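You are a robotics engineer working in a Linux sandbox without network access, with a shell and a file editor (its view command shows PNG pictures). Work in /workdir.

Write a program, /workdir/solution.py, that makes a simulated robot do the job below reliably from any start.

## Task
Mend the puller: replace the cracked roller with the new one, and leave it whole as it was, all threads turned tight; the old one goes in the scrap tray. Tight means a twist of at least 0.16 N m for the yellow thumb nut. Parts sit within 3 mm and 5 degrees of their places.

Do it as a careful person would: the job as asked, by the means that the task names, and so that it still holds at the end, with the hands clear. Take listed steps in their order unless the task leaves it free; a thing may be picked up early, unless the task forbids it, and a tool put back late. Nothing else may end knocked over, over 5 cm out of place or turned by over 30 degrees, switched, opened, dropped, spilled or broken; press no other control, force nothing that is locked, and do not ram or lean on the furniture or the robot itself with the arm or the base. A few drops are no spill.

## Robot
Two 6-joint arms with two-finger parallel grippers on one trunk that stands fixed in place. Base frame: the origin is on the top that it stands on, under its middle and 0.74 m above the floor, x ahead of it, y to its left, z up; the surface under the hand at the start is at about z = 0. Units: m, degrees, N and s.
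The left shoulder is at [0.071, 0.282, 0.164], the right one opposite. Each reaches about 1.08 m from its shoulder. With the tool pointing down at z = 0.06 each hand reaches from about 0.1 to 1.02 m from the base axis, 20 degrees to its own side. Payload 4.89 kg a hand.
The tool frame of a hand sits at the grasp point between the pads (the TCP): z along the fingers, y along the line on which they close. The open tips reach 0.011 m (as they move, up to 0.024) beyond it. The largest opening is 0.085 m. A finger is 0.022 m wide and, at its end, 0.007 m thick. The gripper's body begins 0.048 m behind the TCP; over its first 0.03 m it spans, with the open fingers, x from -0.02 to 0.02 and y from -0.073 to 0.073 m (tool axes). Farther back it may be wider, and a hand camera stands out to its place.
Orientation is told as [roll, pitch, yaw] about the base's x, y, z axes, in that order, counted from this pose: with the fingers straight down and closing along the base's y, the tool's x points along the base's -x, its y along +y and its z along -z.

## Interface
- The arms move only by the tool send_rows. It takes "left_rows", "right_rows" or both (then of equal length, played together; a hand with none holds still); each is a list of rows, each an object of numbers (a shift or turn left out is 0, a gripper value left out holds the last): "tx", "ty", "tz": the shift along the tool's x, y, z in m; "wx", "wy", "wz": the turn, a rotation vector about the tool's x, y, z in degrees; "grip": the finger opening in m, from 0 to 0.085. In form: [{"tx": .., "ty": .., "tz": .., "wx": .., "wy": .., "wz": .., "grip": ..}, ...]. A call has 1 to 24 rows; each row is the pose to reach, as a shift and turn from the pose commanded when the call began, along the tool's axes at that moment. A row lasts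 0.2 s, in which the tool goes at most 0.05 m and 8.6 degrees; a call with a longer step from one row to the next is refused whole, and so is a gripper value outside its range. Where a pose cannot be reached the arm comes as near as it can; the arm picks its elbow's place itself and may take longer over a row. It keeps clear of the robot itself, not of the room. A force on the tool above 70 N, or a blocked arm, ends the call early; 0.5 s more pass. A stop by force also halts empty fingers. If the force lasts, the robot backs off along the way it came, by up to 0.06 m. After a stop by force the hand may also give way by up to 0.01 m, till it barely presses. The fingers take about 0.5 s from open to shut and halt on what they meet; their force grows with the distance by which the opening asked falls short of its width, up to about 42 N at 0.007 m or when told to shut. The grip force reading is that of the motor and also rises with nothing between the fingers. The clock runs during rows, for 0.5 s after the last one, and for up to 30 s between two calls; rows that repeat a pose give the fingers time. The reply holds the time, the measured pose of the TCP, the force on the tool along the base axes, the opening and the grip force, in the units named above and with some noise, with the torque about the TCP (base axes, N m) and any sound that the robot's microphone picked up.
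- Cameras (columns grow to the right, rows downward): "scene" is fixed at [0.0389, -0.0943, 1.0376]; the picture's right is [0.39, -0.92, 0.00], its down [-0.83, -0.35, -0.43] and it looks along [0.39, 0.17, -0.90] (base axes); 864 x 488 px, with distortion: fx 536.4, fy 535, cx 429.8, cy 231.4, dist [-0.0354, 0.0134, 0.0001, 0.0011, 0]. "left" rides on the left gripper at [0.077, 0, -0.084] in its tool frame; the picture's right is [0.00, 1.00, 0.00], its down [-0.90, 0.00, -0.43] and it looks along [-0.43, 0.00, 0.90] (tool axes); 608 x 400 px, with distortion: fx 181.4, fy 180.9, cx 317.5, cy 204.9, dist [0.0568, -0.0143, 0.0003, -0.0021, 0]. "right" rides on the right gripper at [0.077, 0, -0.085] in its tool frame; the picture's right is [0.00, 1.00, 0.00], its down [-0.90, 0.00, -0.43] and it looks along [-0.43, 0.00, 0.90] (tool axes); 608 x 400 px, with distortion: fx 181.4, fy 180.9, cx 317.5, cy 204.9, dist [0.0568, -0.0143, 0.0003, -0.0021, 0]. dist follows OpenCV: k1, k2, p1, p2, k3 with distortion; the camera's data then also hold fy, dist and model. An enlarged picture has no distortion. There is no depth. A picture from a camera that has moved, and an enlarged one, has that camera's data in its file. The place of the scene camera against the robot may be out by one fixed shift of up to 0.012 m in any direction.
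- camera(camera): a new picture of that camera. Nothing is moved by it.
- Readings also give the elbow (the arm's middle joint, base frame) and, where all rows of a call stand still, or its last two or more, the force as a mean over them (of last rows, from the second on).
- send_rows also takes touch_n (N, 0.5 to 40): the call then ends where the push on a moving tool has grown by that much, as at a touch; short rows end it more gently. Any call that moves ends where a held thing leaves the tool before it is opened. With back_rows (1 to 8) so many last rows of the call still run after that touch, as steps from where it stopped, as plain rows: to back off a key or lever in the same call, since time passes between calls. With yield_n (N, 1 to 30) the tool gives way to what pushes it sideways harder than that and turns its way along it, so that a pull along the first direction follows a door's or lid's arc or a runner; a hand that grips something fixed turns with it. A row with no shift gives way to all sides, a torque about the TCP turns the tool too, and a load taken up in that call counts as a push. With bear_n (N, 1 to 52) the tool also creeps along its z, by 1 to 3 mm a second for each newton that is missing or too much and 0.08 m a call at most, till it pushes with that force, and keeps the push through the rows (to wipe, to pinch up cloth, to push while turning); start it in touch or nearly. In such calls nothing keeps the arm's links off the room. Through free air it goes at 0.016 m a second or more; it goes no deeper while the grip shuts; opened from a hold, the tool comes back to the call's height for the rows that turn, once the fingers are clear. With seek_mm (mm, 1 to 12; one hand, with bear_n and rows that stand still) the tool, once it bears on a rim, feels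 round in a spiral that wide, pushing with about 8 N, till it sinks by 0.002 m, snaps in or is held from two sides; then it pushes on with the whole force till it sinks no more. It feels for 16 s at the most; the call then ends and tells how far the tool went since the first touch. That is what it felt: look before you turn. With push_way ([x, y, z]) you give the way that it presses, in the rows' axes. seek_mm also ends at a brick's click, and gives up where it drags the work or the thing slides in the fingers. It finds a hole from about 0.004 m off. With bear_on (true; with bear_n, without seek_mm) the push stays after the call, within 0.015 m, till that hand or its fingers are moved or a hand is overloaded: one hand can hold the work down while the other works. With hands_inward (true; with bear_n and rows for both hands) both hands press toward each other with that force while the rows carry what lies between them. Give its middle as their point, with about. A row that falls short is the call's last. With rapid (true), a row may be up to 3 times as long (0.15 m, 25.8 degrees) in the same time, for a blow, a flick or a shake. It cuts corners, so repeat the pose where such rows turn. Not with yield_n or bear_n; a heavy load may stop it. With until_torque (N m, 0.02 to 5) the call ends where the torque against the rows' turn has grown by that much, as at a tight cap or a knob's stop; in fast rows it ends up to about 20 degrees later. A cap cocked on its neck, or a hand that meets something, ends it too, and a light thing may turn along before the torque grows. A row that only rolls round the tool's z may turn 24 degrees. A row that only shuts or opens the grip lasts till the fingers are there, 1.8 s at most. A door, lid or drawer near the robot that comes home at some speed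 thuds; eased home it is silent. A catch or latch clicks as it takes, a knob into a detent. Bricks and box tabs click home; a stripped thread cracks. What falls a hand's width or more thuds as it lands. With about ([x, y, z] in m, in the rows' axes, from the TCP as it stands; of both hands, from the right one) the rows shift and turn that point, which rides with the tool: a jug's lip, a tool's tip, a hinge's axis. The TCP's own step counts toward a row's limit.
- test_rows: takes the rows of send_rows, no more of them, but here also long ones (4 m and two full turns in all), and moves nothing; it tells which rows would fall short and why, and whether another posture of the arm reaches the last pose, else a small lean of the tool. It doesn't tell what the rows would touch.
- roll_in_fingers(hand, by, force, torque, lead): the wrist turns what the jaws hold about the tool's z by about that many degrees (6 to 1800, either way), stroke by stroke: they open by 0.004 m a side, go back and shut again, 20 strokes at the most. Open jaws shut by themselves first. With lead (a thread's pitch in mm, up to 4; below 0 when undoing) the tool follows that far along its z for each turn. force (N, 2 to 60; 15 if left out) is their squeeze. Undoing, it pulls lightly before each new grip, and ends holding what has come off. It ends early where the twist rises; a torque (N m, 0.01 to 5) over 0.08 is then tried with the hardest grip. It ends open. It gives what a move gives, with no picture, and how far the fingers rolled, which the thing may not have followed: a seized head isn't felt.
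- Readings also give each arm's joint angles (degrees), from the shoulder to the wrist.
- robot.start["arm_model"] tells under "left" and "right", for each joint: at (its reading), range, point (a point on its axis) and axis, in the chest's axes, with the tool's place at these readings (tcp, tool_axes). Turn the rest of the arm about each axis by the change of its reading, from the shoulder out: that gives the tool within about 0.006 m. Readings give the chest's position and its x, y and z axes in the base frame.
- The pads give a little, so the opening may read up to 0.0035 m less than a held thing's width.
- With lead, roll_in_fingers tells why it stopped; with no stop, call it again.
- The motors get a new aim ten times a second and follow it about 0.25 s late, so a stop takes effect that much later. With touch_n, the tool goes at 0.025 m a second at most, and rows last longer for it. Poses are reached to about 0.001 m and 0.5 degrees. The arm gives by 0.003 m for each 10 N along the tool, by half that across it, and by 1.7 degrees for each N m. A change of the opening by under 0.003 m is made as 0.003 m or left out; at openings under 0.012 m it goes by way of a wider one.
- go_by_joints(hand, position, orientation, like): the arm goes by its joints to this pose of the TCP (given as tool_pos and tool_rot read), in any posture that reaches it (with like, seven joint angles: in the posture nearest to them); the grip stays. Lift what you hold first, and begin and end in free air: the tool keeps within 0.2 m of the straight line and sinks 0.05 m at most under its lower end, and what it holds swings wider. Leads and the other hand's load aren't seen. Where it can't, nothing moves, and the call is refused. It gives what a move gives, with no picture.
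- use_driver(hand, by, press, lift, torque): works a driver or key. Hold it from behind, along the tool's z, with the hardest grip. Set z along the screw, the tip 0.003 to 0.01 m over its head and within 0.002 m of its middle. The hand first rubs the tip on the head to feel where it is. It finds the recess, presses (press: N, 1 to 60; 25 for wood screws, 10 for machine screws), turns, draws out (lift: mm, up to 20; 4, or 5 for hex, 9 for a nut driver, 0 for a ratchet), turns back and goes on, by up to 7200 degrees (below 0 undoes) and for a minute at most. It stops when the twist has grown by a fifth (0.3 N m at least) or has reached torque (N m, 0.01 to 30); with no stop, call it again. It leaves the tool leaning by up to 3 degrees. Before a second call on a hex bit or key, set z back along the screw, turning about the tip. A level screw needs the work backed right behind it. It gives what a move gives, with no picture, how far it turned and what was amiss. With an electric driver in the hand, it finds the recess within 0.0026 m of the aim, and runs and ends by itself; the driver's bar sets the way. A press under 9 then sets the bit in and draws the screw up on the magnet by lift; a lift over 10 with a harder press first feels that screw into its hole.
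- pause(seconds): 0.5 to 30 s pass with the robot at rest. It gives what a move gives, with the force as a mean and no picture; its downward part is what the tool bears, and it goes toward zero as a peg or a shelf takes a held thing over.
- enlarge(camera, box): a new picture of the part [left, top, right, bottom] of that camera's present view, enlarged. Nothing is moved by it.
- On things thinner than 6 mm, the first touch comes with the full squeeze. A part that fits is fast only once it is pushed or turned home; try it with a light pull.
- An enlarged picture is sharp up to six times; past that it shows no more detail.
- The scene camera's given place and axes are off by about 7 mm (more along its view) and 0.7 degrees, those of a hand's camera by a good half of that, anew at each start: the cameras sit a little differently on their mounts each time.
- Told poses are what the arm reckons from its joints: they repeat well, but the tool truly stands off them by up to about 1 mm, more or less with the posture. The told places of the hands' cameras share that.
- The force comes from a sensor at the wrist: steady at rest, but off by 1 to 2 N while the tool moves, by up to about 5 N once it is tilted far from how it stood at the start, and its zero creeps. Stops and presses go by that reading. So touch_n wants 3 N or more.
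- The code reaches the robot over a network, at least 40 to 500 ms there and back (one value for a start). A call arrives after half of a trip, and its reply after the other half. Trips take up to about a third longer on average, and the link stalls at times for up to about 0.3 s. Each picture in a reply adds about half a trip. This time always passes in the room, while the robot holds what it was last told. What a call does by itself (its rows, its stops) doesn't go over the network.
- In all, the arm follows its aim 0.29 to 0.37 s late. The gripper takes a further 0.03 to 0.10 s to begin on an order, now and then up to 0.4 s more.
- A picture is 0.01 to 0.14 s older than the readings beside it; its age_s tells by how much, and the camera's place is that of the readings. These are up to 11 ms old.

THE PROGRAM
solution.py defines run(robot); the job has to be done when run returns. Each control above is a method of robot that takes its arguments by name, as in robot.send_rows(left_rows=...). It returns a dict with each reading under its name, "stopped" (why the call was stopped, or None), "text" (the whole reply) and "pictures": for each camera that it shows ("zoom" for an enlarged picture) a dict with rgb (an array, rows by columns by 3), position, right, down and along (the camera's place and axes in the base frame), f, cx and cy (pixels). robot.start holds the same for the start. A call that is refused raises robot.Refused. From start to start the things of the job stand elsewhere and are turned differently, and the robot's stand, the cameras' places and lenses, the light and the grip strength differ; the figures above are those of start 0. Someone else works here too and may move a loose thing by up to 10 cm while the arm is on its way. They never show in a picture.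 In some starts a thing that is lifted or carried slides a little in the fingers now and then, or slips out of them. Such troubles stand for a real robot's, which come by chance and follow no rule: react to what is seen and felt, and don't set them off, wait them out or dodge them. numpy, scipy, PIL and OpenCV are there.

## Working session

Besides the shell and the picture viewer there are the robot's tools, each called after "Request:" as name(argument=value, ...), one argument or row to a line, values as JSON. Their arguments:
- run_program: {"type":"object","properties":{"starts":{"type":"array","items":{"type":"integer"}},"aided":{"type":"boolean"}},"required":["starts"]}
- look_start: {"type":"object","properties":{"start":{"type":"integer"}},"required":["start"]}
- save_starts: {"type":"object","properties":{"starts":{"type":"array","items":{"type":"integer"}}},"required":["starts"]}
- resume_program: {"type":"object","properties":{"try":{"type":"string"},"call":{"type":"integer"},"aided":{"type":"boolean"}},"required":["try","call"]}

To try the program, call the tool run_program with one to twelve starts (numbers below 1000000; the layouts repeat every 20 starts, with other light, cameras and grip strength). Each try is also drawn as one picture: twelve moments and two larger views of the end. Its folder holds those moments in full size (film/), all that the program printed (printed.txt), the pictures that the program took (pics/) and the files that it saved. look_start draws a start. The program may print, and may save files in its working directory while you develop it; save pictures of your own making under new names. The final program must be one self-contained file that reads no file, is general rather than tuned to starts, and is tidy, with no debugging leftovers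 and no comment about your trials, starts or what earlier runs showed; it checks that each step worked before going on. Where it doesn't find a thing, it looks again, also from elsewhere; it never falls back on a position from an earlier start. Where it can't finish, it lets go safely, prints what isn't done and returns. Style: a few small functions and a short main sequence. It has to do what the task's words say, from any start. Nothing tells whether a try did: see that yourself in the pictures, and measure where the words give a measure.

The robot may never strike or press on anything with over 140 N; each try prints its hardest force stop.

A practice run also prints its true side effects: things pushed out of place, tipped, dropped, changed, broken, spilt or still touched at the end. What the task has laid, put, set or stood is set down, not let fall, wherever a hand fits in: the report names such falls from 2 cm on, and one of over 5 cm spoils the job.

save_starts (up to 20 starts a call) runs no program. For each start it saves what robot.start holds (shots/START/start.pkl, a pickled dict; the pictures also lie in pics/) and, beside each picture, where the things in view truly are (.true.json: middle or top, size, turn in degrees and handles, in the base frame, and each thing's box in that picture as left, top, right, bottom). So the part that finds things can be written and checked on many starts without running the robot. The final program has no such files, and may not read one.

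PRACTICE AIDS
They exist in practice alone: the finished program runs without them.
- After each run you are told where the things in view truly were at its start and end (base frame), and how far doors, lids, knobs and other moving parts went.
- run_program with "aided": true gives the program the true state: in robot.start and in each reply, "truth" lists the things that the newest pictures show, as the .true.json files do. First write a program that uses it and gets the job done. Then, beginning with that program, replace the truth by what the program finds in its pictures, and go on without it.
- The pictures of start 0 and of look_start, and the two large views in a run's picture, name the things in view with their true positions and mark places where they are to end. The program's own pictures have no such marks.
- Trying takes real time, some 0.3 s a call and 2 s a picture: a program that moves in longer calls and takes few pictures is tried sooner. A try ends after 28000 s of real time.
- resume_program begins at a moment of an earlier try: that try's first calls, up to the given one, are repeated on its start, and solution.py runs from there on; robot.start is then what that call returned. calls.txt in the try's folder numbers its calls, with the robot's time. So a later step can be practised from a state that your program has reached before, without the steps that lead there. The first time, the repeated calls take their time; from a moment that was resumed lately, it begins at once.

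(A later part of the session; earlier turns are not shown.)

View /workdir/runs/044_start217/film.png

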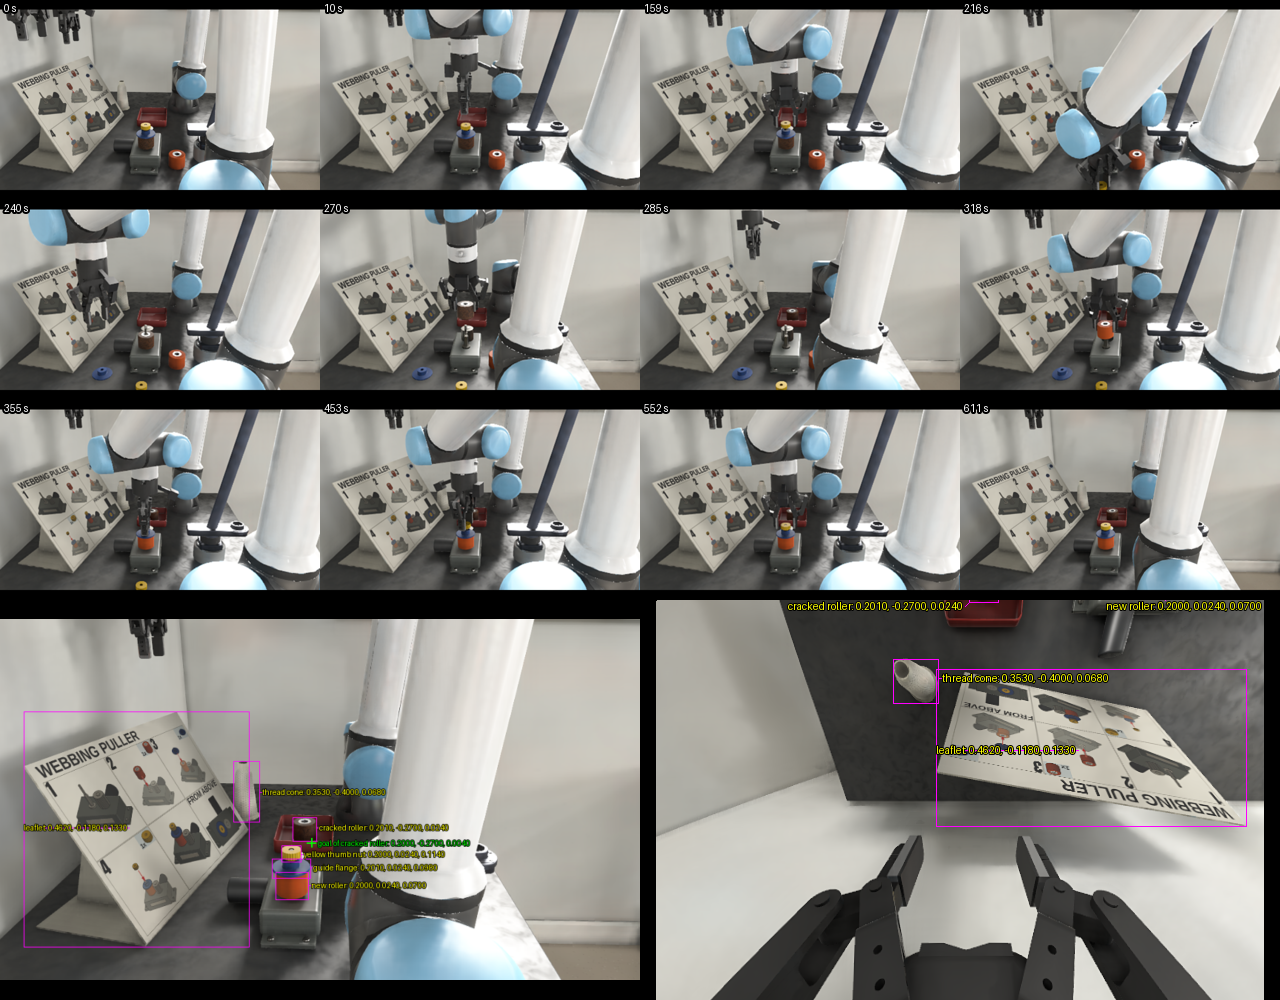

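```bash
cd /workdir && ls && cat lib2.py && cat body.py
```

```text
__pycache__
body.py
dat.py
geo.py
lib0.py
lib1.py
lib2.py
mont.py
pics
runs
shots
solution.py
start0
t1.py
t2.py
t3.py
t4.py
v
vis0.py
vis1.py
import pickle
import cv2
import numpy as np
from scipy.spatial.transform import Rotation
np.set_printoptions(precision=4,suppress=True,linewidth=200)

def log(*a):
    with open('log.txt','a') as f: print(*a,file=f)

def axes(pose):
    return Rotation.from_euler("xyz", pose[3:], degrees=True).as_matrix() @ np.diag([-1.0, 1.0, -1.0])

def pose_at(xy, z, yaw=0.0, lean=0.0):
    return np.array([xy[0], xy[1], z, 0.0, lean, yaw])

class Arm:
    def __init__(self, robot, side):
        self.robot, self.side, self.reply = robot, side, robot.start
        self.aim = self.pose()
    def read(self, name):
        return np.array(self.reply[f"{self.side}_{name}"], float)
    def pose(self):
        pose, joints = np.r_[self.read("tool_pos"), self.read("tool_rot")], self.read("joint angles")
        wound = (joints[6] - joints[0]) * (1 if self.side == "left" else -1)
        pose[5] += 360 * round((wound - pose[5]) / 360)
        return pose
    def rows(self, poses, **more):
        frame = axes(self.aim)
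        steps = [np.r_[(p[:3] - self.aim[:3]) @ frame, Rotation.from_matrix(frame.T @ axes(p)).as_rotvec(degrees=True)] for p in poses]
        return {f"{self.side}_rows": [dict(zip(("tx", "ty", "tz", "wx", "wy", "wz"), s.tolist()), **more) for s in steps]}
    def reaches(self, *poses):
        self.tested=self.robot.test_rows(**self.rows(poses))["text"]
        return "every row is in reach" in self.tested
    def move(self, goal, step=0.04, grip=None, **guard):
        change = goal - self.aim
        count = int(max(np.linalg.norm(change[:3]) / step, np.abs(change[3:]).sum() / 8)) + 1
        path = np.linspace(self.aim, goal, count + 1)[1:]
        more = {} if grip is None else {"grip": grip}
        for part in np.array_split(path, (count + 15) // 16):
            self.reply = self.robot.send_rows(**self.rows(part, **more), **guard)
            if self.reply["stopped"] or "out of reach" in self.reply["text"]:
                self.aim = self.pose(); self.show('STOP')
                return False
            self.aim = part[-1].copy()
        return True
    def show(s,tag=''):
        l=s.reply;h=s.side
        log(tag,h,'t',l['time'],'pos',l[h+'_tool_pos'],l[h+'_tool_rot'],'F',l[h+'_force'],'T',l[h+'_torque'],'op',l[h+'_opening'],l[h+'_gripper_force'],'J',l[h+'_joint angles'],'stop',l['stopped'])
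        extra=[x for x in l['text'].split('\n') if not x.startswith(('left_','right_','time','chest','left joints','right joints','head pan','stopped'))]
        if extra: log('    ',extra)
TRUTH={}
def note(r):
    for t in r.get('truth',[]):
        if 'centre' in t: TRUTH[t['name']]=t
    return r
import numpy as np, cv2
from scipy import ndimage
def project(p,X):
    X=np.asarray(X,float); c=(X-p['position'])@np.array([p['right'],p['down'],p['along']]).T
    x,y=np.moveaxis(c[...,:2]/np.maximum(c[...,2:],1e-3),-1,0); r=np.minimum(x*x+y*y,4.5)
    k1,k2,p1,p2,k3=p.get('dist',[0]*5); s=1+r*(k1+r*(k2+r*k3))
    return np.stack([p['f']*(x*s+2*p1*x*y+p2*(r+2*x*x))+p['cx'],p.get('fy',p['f'])*(y*s+p1*(r+2*y*y)+2*p2*x*y)+p['cy']],-1)
def sample(img,p,X,fill=np.nan):
    uv=project(p,X).astype(np.float32)
    return cv2.remap(img.astype(np.float32),uv[...,0],uv[...,1],cv2.INTER_LINEAR,borderValue=[fill]*4)
def grid(c,half,res):
    t=np.arange(-half,half+res/2,res); X,Y=np.meshgrid(t+c[0],t+c[1],indexing='ij')
    return np.stack([X,Y,np.full_like(X,c[2])],-1)
DATA=[]
def shot(arm,tag,X=None,half=0.04):
    r=note(arm.robot.camera(camera=arm.side)); p=r['pictures'][arm.side]; z=None
    if X is not None:
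        u,v=project(p,X); k=max(p['f']*half/((np.array(X)-p['position'])@p['along']),33)
        z=arm.robot.enlarge(camera=arm.side,box=[int(max(0,u-k)),int(max(0,v-k)),int(min(607,u+k)),int(min(399,v+k))])['pictures']['zoom']
    DATA.append(dict(tag=tag,side=arm.side,pose=arm.pose(),full=p,zoom=z,truth=dict(TRUTH),X=X,opening=float(arm.read('opening'))))
    return p
def dump(): pickle.dump(DATA,open('data.pkl','wb'))
from collections import namedtuple
import traceback
Part=namedtuple('Part','name height radius width hold seat')
NUT=Part('yellow thumb nut',.016,.015,.030,.027,.106)
FLANGE=Part('guide flange',.016,.029,.025,.0295,.090)
NEW=Part('new roller',.04,.025,.05,.038,.05)
OLD=Part('cracked roller',.04,.025,.05,.038,.05)
TRAVEL=0.19
class Lost(Exception): pass
def T(part): 
    t=TRUTH[part.name]; return t['centre'],t['yaw'],t['tilt']
def base(part): return np.array(TRUTH[part.name]['centre'])-[0,0,part.height/2]
def must(ok,what):
    if not ok: raise Lost(what)
def rise(arm,z,**kw):
    g=arm.aim.copy(); g[2]=z; return arm.move(g,**kw)
def grip(arm,w):
    arm.move(arm.aim,grip=w)
def park(arm):
    rise(arm,max(arm.aim[2],TRAVEL))
    s=1 if arm.side=='left' else -1
    arm.move(pose_at((0.33,s*0.2),max(arm.aim[2],0.3)))
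    rise(arm,0.38); arm.move(pose_at((0.5,s*0.29),0.40))
def survey(arm):
    G=grid((0.25,0.05,0),0.36,0.004); d=[]
    rise(arm,max(arm.aim[2],0.34))
    for xy in ((0.30,0.22),(0.30,-0.05)):
        arm.move(pose_at(xy,0.34,0,15)); p=shot(arm,'survey')
        l=np.log(cv2.GaussianBlur(p['rgb'].astype(np.float32),(0,0),0.8)+15)
        g=np.hypot(cv2.Sobel(l,-1,1,0),cv2.Sobel(l,-1,0,1)).max(2)/8
        d.append(ndimage.distance_transform_edt(sample(g,p,G,1)<0.05)*0.004)
    return G[np.max(d,0)<0.005][:,:2]
def gap(P,clutter): return np.linalg.norm(np.reshape(P,(-1,1,2))-clutter,axis=2).min(1)
def grip_pose(part,at,yaw,lean):
    p=pose_at(at,at[2]+part.hold-0.016+0.008*abs(np.sin(np.radians(lean))),yaw,lean)
    p[:3]-=0.016*axes(p)[:,2]; return p
def up(p,z): q=p.copy(); q[2]=z; return q
def choose(arm,part,at,clutter,yaws=range(-150,121,15)):
    c=clutter[np.linalg.norm(clutter-at[:2],axis=1)>part.radius+0.02]; opts=[]
    for lean in (0,15,30):
        for yaw in yaws:
            out=at[:2]-[0.06,0.42 if arm.side=='left' else -0.42]
            if lean and np.cos(np.arctan2(out[1],out[0])-np.radians(yaw))<0.3: continue
            p=grip_pose(part,at,yaw,lean); w=part.width/2+0.02
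            pts=p[:3]+np.array([[0,w,.01],[0,-w,.01],[.085,0,-.085],[0,.06,-.05],[0,-.06,-.05]])@axes(p).T
            room=min((gap(pts[:,:2],c)+[0,0,-0.005,0.01,0.01]).min(),0.035)
            opts.append((room-abs(lean)*0.001-abs(yaw-arm.aim[5])*2e-5,room,p))
    opts.sort(key=lambda o:-o[0])
    for k,(s,room,p) in enumerate(opts):
        if arm.reaches(up(p,TRAVEL),p,up(p,p[2]-0.01)): log('chose',part.name,p,'room',room,'rank',k); return p
    raise Lost('no grip')
def spot(arm,S,clutter):
    G=grid((S[0],S[1],0),0.2,0.02)[...,:2].reshape(-1,2)
    sc=np.minimum(gap(G,clutter),0.06)-0.15*np.linalg.norm(G-S,axis=1)
    for i in np.argsort(-sc):
        if all(arm.reaches(pose_at(G[i],TRAVEL,y),pose_at(G[i],0.015,y)) for y in (-90,0)): log('spot',G[i],gap(G[i],clutter)); return np.r_[G[i],0]
def go(arm,p,**kw):
    if arm.aim[2]<TRAVEL-0.002: must(rise(arm,TRAVEL),'rise')
    goal=up(p,TRAVEL); mid=(arm.aim+goal)/2
    for path in ([goal],[mid+[0.06,0,0,0,0,0],goal],[mid+[0.12,0,0.12,0,0,0],goal]):
        if arm.reaches(*path): break
        log('detour',arm.tested[:150])
    for q in path: must(arm.move(q,**kw),'travel')
def held(arm,part,tag):
    p=arm.pose(); X=p[:3]+[0,0,part.height-part.hold]
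    shot(arm,'held '+part.name+' '+tag,X,part.radius+0.015)
    log('held',tag,part.name,T(part),'rel',np.round((base(part)+[0,0,part.hold]-p[:3])@axes(p)*1000,1),'op',arm.read('opening'),arm.read('gripper_force'))
def pick(arm,part,p,at):
    go(arm,p,grip=part.width+0.018)
    must(arm.move(up(p,p[2]+0.045)),'hover')
    shot(arm,'hover '+part.name,at+[0,0,part.height],part.radius+0.015); log('hover',T(part))
    if np.linalg.norm(base(part)-at)>0.004: log('MOVED',part.name,at,base(part)); raise Lost('moved')
    must(arm.move(p,step=0.005,touch_n=12),'descend'); grip(arm,0); arm.show('gripped')
    must(abs(arm.read('opening')-part.width)<0.004,'missed')
    held(arm,part,'gripped')
    must(rise(arm,TRAVEL,step=0.015),'lift'); held(arm,part,'lifted')
def fetch(arm,part,clutter):
    for k in range(4):
        try:
            at=base(part); at[2]=0; p=choose(arm,part,at,clutter); pick(arm,part,p,at); return p
        except Lost as e:
            if str(e)!='moved': raise
            rise(arm,TRAVEL); clutter=survey(arm)
def put(arm,part,p,force=4,start=0.012):
    go(arm,p); held(arm,part,'carried')
    must(arm.move(up(p,p[2]+start)),'lower'); held(arm,part,'lowered')
    arm.move(up(p,p[2]-0.004),step=0.004,touch_n=force); arm.show('down'); held(arm,part,'down')
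    log('depth err',arm.pose()[2]-p[2])
    must(abs(arm.pose()[2]-p[2])<0.004,'jam')
def release(arm,part):
    grip(arm,part.width+0.016); rise(arm,arm.aim[2]+0.04); shot(arm,'left '+part.name,base(part)+[0,0,part.height],part.radius+0.015); log('released',T(part)); rise(arm,TRAVEL)
def roll(arm,**kw):
    for k in range(6):
        arm.reply=arm.robot.roll_in_fingers(hand=arm.side,**kw); arm.aim=arm.pose(); arm.show('roll')
        if arm.reply['stopped']: return arm.reply['stopped']
def settle(arm,p,tol=0.00015):
    y=axes(p)[:,1]; off=np.zeros(6); E=[]
    for k in range(12):
        arm.move(p+off); e=(p-arm.pose())[:3]@y; E.append(round(e*1000,2))
        if abs(e)<=tol: break
        off[:3]+=0.4*e*y; arm.move(p+off+np.r_[y*0.002*(-1)**k,0,0,0])
    log('settle',np.array(E))
def job(robot,L,R):
    rise(R,max(R.aim[2],0.38)); R.move(pose_at((0.5,-0.29),0.40))
    clutter=survey(L); S=base(NUT)[:2]; at=lambda part:np.r_[S,part.seat]
    spots=[]
    for k in range(2):
        spots.append(spot(L,S,clutter)); clutter=np.r_[clutter,spots[-1][:2]+0.025*np.array([[np.cos(a),np.sin(a)] for a in range(7)])]
    p=grip_pose(NUT,at(NUT),0,0); go(L,p,grip=0.045); shot(L,'nut',at(NUT)+[0,0,0.016]); L.move(p)
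    roll(L,by=-1800,force=35,lead=-1.25); held(L,NUT,'off')
    must(rise(L,TRAVEL,step=0.015),'lift'); held(L,NUT,'lifted')
    put(L,NUT,grip_pose(NUT,spots[0],-45,0)); release(L,NUT)
    pick(L,FLANGE,grip_pose(FLANGE,at(FLANGE),-45,0),at(FLANGE)); put(L,FLANGE,grip_pose(FLANGE,spots[1],-45,0)); release(L,FLANGE)
    L.move(pose_at(S,0.17,-90),grip=0.085); shot(L,'oldhex',np.r_[S,0.09],0.04); L.move(pose_at(S,0.17,0)); shot(L,'oldhex',np.r_[S,0.09],0.04)
    park(L)
    R.move(pose_at((0.33,-0.2),0.38)); shot(R,'tray'); tray=np.r_[TRUTH['scrap tray']['centre'][:2],0.004]
    R.move(pose_at((0.33,-0.2),0.25))
    for lean,yaw in [(l,y) for l in (0,15,30) for y in (60,90,30)]:
        q=grip_pose(OLD,tray,yaw,lean)
        if R.reaches(up(q,TRAVEL),q,up(q,q[2]-0.01)): break
    log('tray pose',q)
    pick(R,OLD,grip_pose(OLD,at(OLD),90,lean),at(OLD)); put(R,OLD,q); release(R,OLD); park(R)
    L.move(pose_at((0.33,0.2),0.38)); L.move(pose_at((0.33,0.2),0.25))
    L.move(pose_at(S,0.17,-90),grip=0.085); shot(L,'bare',np.r_[S,0.09],0.04)
    p=fetch(L,NEW,clutter)
    if p[4]:
        s=spot(L,S,clutter); put(L,NEW,grip_pose(NEW,s,p[5],p[4])); release(L,NEW); p=fetch(L,NEW,clutter)
    go(L,pose_at(S,0,-90)); held(L,NEW,'hex'); yaw=-90+(30-T(NEW)[1]+30)%60-30
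    p=grip_pose(NEW,at(NEW),yaw,0); p[:2]-=(base(NEW)-L.pose()[:3])[:2]*0
    put(L,NEW,p,15,0.075); release(L,NEW)
    fetch(L,FLANGE,clutter); put(L,FLANGE,grip_pose(FLANGE,at(FLANGE),-90,0),15,0.036); grip(L,0.04)
    for yaw in (0,-90):
        p=grip_pose(FLANGE,at(FLANGE),yaw,0); p[2]+=0.002; settle(L,p); grip(L,0); L.show('centre'); grip(L,0.04); shot(L,'centred',np.r_[S,0.11],0.03)
    release(L,FLANGE)
    fetch(L,NUT,clutter); put(L,NUT,grip_pose(NUT,at(NUT)+[0,0,0.0075],-90,0),4,0.014)
    roll(L,by=1800,force=30,lead=1.25,torque=0.25)
    grip(L,0); y=L.aim[5]; tq=[]
    for d in (0,-2,-4,-6,-9,-12,-9,-6,-4,-2,0,2,4,6,4,2,0,-2,-4,-6,-9,-12):
        g=L.aim.copy(); g[5]=y+d; L.move(g); L.reply=robot.pause(seconds=0.5); tq.append((d,float(L.read('torque')[2])))
    log('torques',[t for d,t in tq]); release(L,NUT); park(L)
def run(robot):
    note(robot.start)
    L,R=Arm(robot,'left'),Arm(robot,'right')
    try: job(robot,L,R)
    except Exception as e:
        log(traceback.format_exc()); print('ENDED',repr(e))
        for a in (L,R):
            a.show('end'); a.reply=robot.pause(seconds=1); shot(a,'end')
        note(robot.camera(camera='scene')); log([T(p) for p in (NUT,FLANGE,OLD,NEW)])
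    dump()
```

```bash
cd /workdir && cat vis0.py vis1.py dat.py && for f in t1.py t2.py t3.py t4.py; do echo "#### $f"; cat $f; done
```

```text
import numpy as np, cv2
from scipy import ndimage
def project(p,X):
    X=np.asarray(X,float); c=(X-p['position'])@np.array([p['right'],p['down'],p['along']]).T
    x,y=np.moveaxis(c[...,:2]/np.maximum(c[...,2:],1e-3),-1,0); r=np.minimum(x*x+y*y,4.5)
    k1,k2,p1,p2,k3=p.get('dist',[0]*5); s=1+r*(k1+r*(k2+r*k3))
    return np.stack([p['f']*(x*s+2*p1*x*y+p2*(r+2*x*x))+p['cx'],p.get('fy',p['f'])*(y*s+p1*(r+2*y*y)+2*p2*x*y)+p['cy']],-1)
def sample(img,p,X,fill=np.nan):
    uv=project(p,X).astype(np.float32)
    return cv2.remap(img.astype(np.float32),uv[...,0],uv[...,1],cv2.INTER_LINEAR,borderValue=[fill]*4)
def grid(c,half,res):
    t=np.arange(-half,half+res/2,res); X,Y=np.meshgrid(t+c[0],t+c[1],indexing='ij')
    return np.stack([X,Y,np.full_like(X,c[2])],-1)
import numpy as np, cv2
from scipy import ndimage, optimize
from scipy.spatial.transform import Rotation
np.set_printoptions(precision=3,suppress=True,linewidth=200)
from vis0 import project, grid
UP=np.array([0,0,1.])
def sample(image,view,points):
    uv=project(view,points).astype(np.float32); shape=uv.shape[:-1]
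    uv=uv.reshape(-1,shape[-1],2)
    return cv2.remap(image,uv[...,0],uv[...,1],cv2.INTER_LINEAR,borderMode=cv2.BORDER_REPLICATE).reshape(shape+image.shape[2:])
def remount(view,mount):
    frame=np.array([view['right'],view['down'],view['along']])
    right,down,along=Rotation.from_rotvec(mount[3:]).as_matrix()@frame
    return dict(view,position=view['position']+mount[:3]@frame,right=right,down=down,along=along)
def outline(rings,top,axis,eye):
    toward=np.cross(np.cross(axis,eye-top),axis); toward/=np.linalg.norm(toward)
    a=np.linspace(0,2*np.pi,67,endpoint=False)[:,None]
    out=np.cos(a)*toward+np.sin(a)*np.cross(axis,toward)
    near=(out@(eye-top))[:,None]
    return np.concatenate([top+r*out-np.where(near>r,dn,df)*axis for r,df,dn in rings]),np.tile(out,(len(rings),1))
def contrast(image,view,points,out,width):
    step=np.linalg.norm(sample(image,view,points+width*out)-sample(image,view,points-width*out),axis=-1)
    return step/(step+0.15)
def fit(view,rings,top,reach=0.008,rise=0.004,tilt=0.0,axis=UP,debug=None):
    image=np.log(cv2.GaussianBlur(view['rgb'].astype(np.float32),(0,0),1.0)+20)
    sight=(top-view['position'])/(top-view['position'])[2]
    for span,lift,pitch in ((reach,rise,0.0008),(0.0008,min(rise,0.0016),0.0004)):
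        side=np.arange(-span,span+1e-6,pitch); 
        best=[]
        for dz in np.linspace(-lift,lift,1+2*round(lift/pitch/4)) if lift>=pitch*2 else [0]:
            tops=(top+dz*sight+np.stack(np.meshgrid(side,side,[0]),-1)).reshape(-1,1,3)
            points,out=outline(rings,top,axis,view['position'])
            score=contrast(image,view,tops+points-top,out,pitch*0.7).mean(1)
            best.append((score.max(),tops[score.argmax(),0]))
        top=max(best,key=lambda b:b[0])[1]
    offs=np.linspace(-0.0008,0.0008,33); ring=np.repeat(np.eye(len(rings)),67,0); z0=top[2]
    for _ in range(5):
        points,out=outline(rings,top,axis,view['position'])
        line=sample(np.exp(image),view,points[:,None]+offs[:,None]*out[:,None])
        edge=np.linalg.norm(np.gradient(line,axis=1),axis=-1)/line.mean((1,2))[:,None]
        peak=edge**4; peak/=peak.sum(1,keepdims=True)+1e-30
        miss=peak@offs; strength=edge.max(1); 
        ray=points-view['position']; m=out-axis*((out*ray).sum(1)/(ray@axis))[:,None]
        J=np.c_[m,np.cross(points-top,m)[:,:2],ring]
        prior=np.diag(1/np.r_[1,1,rise+1e-6,tilt+1e-6,tilt+1e-6,[1e-4]*len(rings)]**2)
        step=np.zeros(J.shape[1])
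        for _ in range(5):
            w=(strength/(strength+0.02))**2/(1+((miss-J@step)/0.0003)**2)**2/0.0002**2
            step=np.linalg.solve(J.T*w@J+prior,J.T*w@miss)
        top=top+step[:3]; axis=Rotation.from_rotvec([*step[3:5],0]).apply(axis)
    points,out=outline(rings,top,axis,view['position'])
    score=contrast(image,view,points,out,0.0005).mean()-0.5*(contrast(image,view,points+0.0016*out,out,0.0005).mean()+contrast(image,view,points-0.0016*out,out,0.0005).mean())
    if debug is not None: debug.update(dr=step[5:],points=points,miss=miss,w=w,out=out)
    return top,axis,score
def calibrate(views,tops,z):
    def misfit(x):
        seen=[]
        for v,t in zip(views,tops):
            m=remount(v,x[2:]); seen.append((project(m,np.r_[x[:2],z])-project(v,t))/v['f']*np.linalg.norm(t-v['position']))
        return np.r_[np.ravel(seen)/0.00015,x[2:5]/0.004,x[5:]/0.007]
    r=optimize.least_squares(misfit,np.r_[np.mean(tops,0)[:2],np.zeros(6)],loss='soft_l1',x_scale=0.001)
    return r.x[:2],r.x[2:],r.fun[:-6]*0.15
def draw(view,pts,scale=1):
    im=view['rgb'][:,:,::-1].copy()
    for u in project(view,pts): cv2.circle(im,(int(u[0]*16),int(u[1]*16)),16,(0,255,0),-1,cv2.LINE_AA,4)
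    return im
import pickle,glob,numpy as np,cv2
from mont import mont
def load(pat):
    return {d.split('/')[1]:pickle.load(open(d,'rb')) for d in sorted(glob.glob(f'runs/{pat}/data.pkl'))}
def bgr(p): return p['rgb'][:,:,::-1].copy()
#### t1.py
from dat import *; from vis1 import *; import time
D=load('04[12]_*'); ims=[]; M={}
NUT=[(0.0043,0),(0.0145,0)]
for k in D:
    V=[d['zoom'] for d in D[k][2:9]]; X=D[k][2]['X']; tops=[]; sc=[]; dr=[]; t0=time.time()
    for v in V:
        g={}; t,a,s=fit(v,NUT,X,0.012,0.009,debug=g); tops.append(t); sc.append(s); dr.append(g['dr'])
    S,m,res=calibrate(V,tops,0.122); M[k]=(S,m)
    t2=[]; dr=[]
    for v in V:
        g={}; t,a,s=fit(remount(v,m),NUT,np.r_[S,0.122],0.0016,0,debug=g); t2.append(t); dr.append(g['dr'])
    felt=[D[k][j]['pose'] for j in (9,10,11)]
    print(k[4:],'S',(S-X[:2])*1000,'felt',(np.array([felt[0][0],felt[2][0],felt[1][1]])-X[[0,0,1]])*1000,'m',m[:3]*1000,np.degrees(m[3:]),'res',np.abs(res).max().round(2),'sc',np.min(sc).round(2),'dr',np.mean(dr,0)*1000,round(time.time()-t0,1))
    ims.append(draw(remount(v,m),g['points'])[:,90:520])
mont(ims,'v/a.png',5,0.7)
pickle.dump(M,open('v/M.pkl','wb'))
#### t2.py
from dat import *; from vis1 import *; import time
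D=load('044_*'); ims=[]
MOD={'flange':[(0.029,0.0128,0.0152),(0.0049,0,0),(0.0122,0,0)],'nut':[(0.00425,0,0),(0.0146,0,0),(0.0146,0,0.016)],'roller':[(0.0135,0,0),(0.025,0.0015,0.0385)]}
R={}
for k in list(D)[1:7]:
    for d in D[k]:
        if d['zoom'] is None or not any(t in d['tag'] for t in ('hover guide','flange lifted','hover new','roller hex','hover yellow','nut lifted')): continue
        name='flange' if ('flange' in d['tag'] or 'centred' in d['tag']) else 'nut' if 'nut' in d['tag'] else 'roller'
        X=np.array(d['X']);
        g={}; t,a,s=fit(d['zoom'],MOD[name],X,0.012,0.009,debug=g)
        m=g['miss'].reshape(-1,67)*1000; sec=[np.r_[0:9,59:67],np.r_[12:16,52:56],np.r_[18:22,46:50],np.r_[26:42]]
        R.setdefault(d['tag'],[]).append([[np.median(r[i]) for i in sec] for r in m])
        if k=='044_start205': ims.append(draw(d['zoom'],g['points'])[:,60:550])
for k,v in R.items(): print(k,len(v),np.mean(v,0).round(2).tolist(),np.std(v,0).max(1).round(2))
mont(ims[:12],'v/a.png',4,0.85)
#### t3.py
from dat import *; from vis1 import *
D=load('04[1234]_*')
def tint(v):
    l=np.log(cv2.GaussianBlur(v['rgb'].astype(np.float32),(0,0),0.7)+8); t=l[...,:2]-l[...,1:]
    return t-np.median(t.reshape(-1,2),0)
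R={}
for k in D:
    for d in D[k]:
        if d['tag'] not in ('survey','tray','oldhex','bare'): continue
        v=d['full']; t=tint(v).astype(np.float32); T=d['truth']
        def ring(name,r,dz,key):
            if name not in T: return
            c=np.array(T[name]['centre'])+[0,0,dz]; a=np.arange(24)/24*2*np.pi
            P=c+r*np.c_[np.cos(a),np.sin(a),0*a]; uv=project(v,P)
            if uv.min()<0 or uv[:,0].max()>607 or uv[:,1].max()>250: return
            s=np.median(sample(t,v,P[None])[0],0); R.setdefault(key,[]).append([np.degrees(np.arctan2(s[1],s[0]))%360,np.hypot(*s)])
        if d['tag']=='survey':
            ring('yellow thumb nut',0.008,0.008,'nut'); ring('guide flange',0.022,-0.004,'flange'); ring('new roller',0.019,0.02,'new'); ring('scrap tray',0.03,-0.011,'tray')
        if d['tag']=='tray': ring('scrap tray',0.03,-0.011,'trayR')
        if d['tag']=='oldhex': ring('cracked roller',0.019,0.02,'old'); ring('new roller',0.019,0.02,'new2'); ring('guide flange',0.02,-0.004,'flange2'); ring('yellow thumb nut',0.008,0.008,'nut2')
for k,v in R.items():
    v=np.array(v); v[:,0]=(v[:,0]+60)%360-60; print(k,len(v),'hue',np.percentile(v[:,0],[0,5,50,95,100]).round(),'mag',np.percentile(v[:,1],[0,5,50,95,100]).round(2))
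ims=[]
for k in ['041_start10','042_start109','042_start103','042_start117','044_start204','044_start213']:
    v=D[k][1]['full']; t=tint(v); h=np.degrees(np.arctan2(t[...,1],t[...,0]))%360; m=np.hypot(t[...,0],t[...,1])
    ims+= [bgr(v),cv2.cvtColor(np.dstack([h/2,0*h+255,np.clip(m*255,0,255)]).astype(np.uint8),cv2.COLOR_HSV2BGR)]
mont(ims,'v/a.png',4,0.7)
#### t4.py
from dat import *; from vis1 import *
D=load('044_*')
ROL=[(0.0135,0,0),(0.025,0.0015,0.0385)]
def hexangle(view,top,aps):
    image=np.log(cv2.GaussianBlur(view['rgb'].astype(np.float32),(0,0),1.0)+20)
    turns=np.arange(0,60,0.5); a=np.radians(turns[:,None,None]+np.arange(0,360,60)[:,None]+0*np.arange(7)).reshape(len(turns),-1)
    out=np.stack([np.cos(a),np.sin(a),0*a],-1); along=np.cross(UP,out)*np.tile(np.linspace(-0.003,0.003,7),6)[:,None]
    sc=np.array([contrast(image,view,top+out*ap+along-[0,0,d],out,0.0003).mean(1) for ap,d in aps])
    return turns,sc
res=[];best=[]
for k in D:
    for d in D[k]:
        if d['zoom'] is None or not any(t in d['tag'] for t in ('hover new','roller hex','oldhex')): continue
        t,a,s=fit(d['zoom'],ROL,np.array(d['X']),0.012,0.009)
        tr=d['truth']['cracked roller' if d['tag']=='oldhex' else 'new roller']['yaw']
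        aps=[(ap,0) for ap in np.arange(0.005,0.0085,0.0002)]
        turns,sc=hexangle(d['zoom'],t,aps); best.append(sc.max(1))
        turns,sc=hexangle(d['zoom'],t,[(0.0072,0),(0.0064,0.0008)])
        res.append((d['tag'],(turns[ndimage.gaussian_filter1d(sc.sum(0),3,mode='wrap').argmax()]-tr+30)%60-30))
print(np.c_[np.arange(0.005,0.0085,0.0002)*1000,np.mean(best,0)].T)
for t in ('hover new roller','held new roller hex','oldhex'): print(t,[float(r[1]) for r in res if r[0]==t])
D=load('04[12]_*'); M=pickle.load(open('v/M.pkl','rb'))
for k in D:
    S,m=M[k]; a=np.radians(np.arange(0,360,3)); C=np.c_[S+0.046*np.c_[np.cos(a),np.sin(a)],0*a+0.087]; sc=0
    for d in D[k][2:9]:
        v=remount(d['full'],m); image=np.log(cv2.GaussianBlur(v['rgb'].astype(np.float32),(0,0),0.6)+20)
        p,o=outline([(0.0205,0,0)],np.zeros(3),UP,np.ones(3))
        sc=sc+contrast(image,v,C[:,None]+p,o,0.0012).mean(1)/7
    i=sc.argmax(); print(k[4:],np.degrees(a[i]).round(),sc[i].round(2),np.sort(sc[np.abs((np.arange(120)-i+60)%120-60)>6])[-1].round(2),end=' | ')
```

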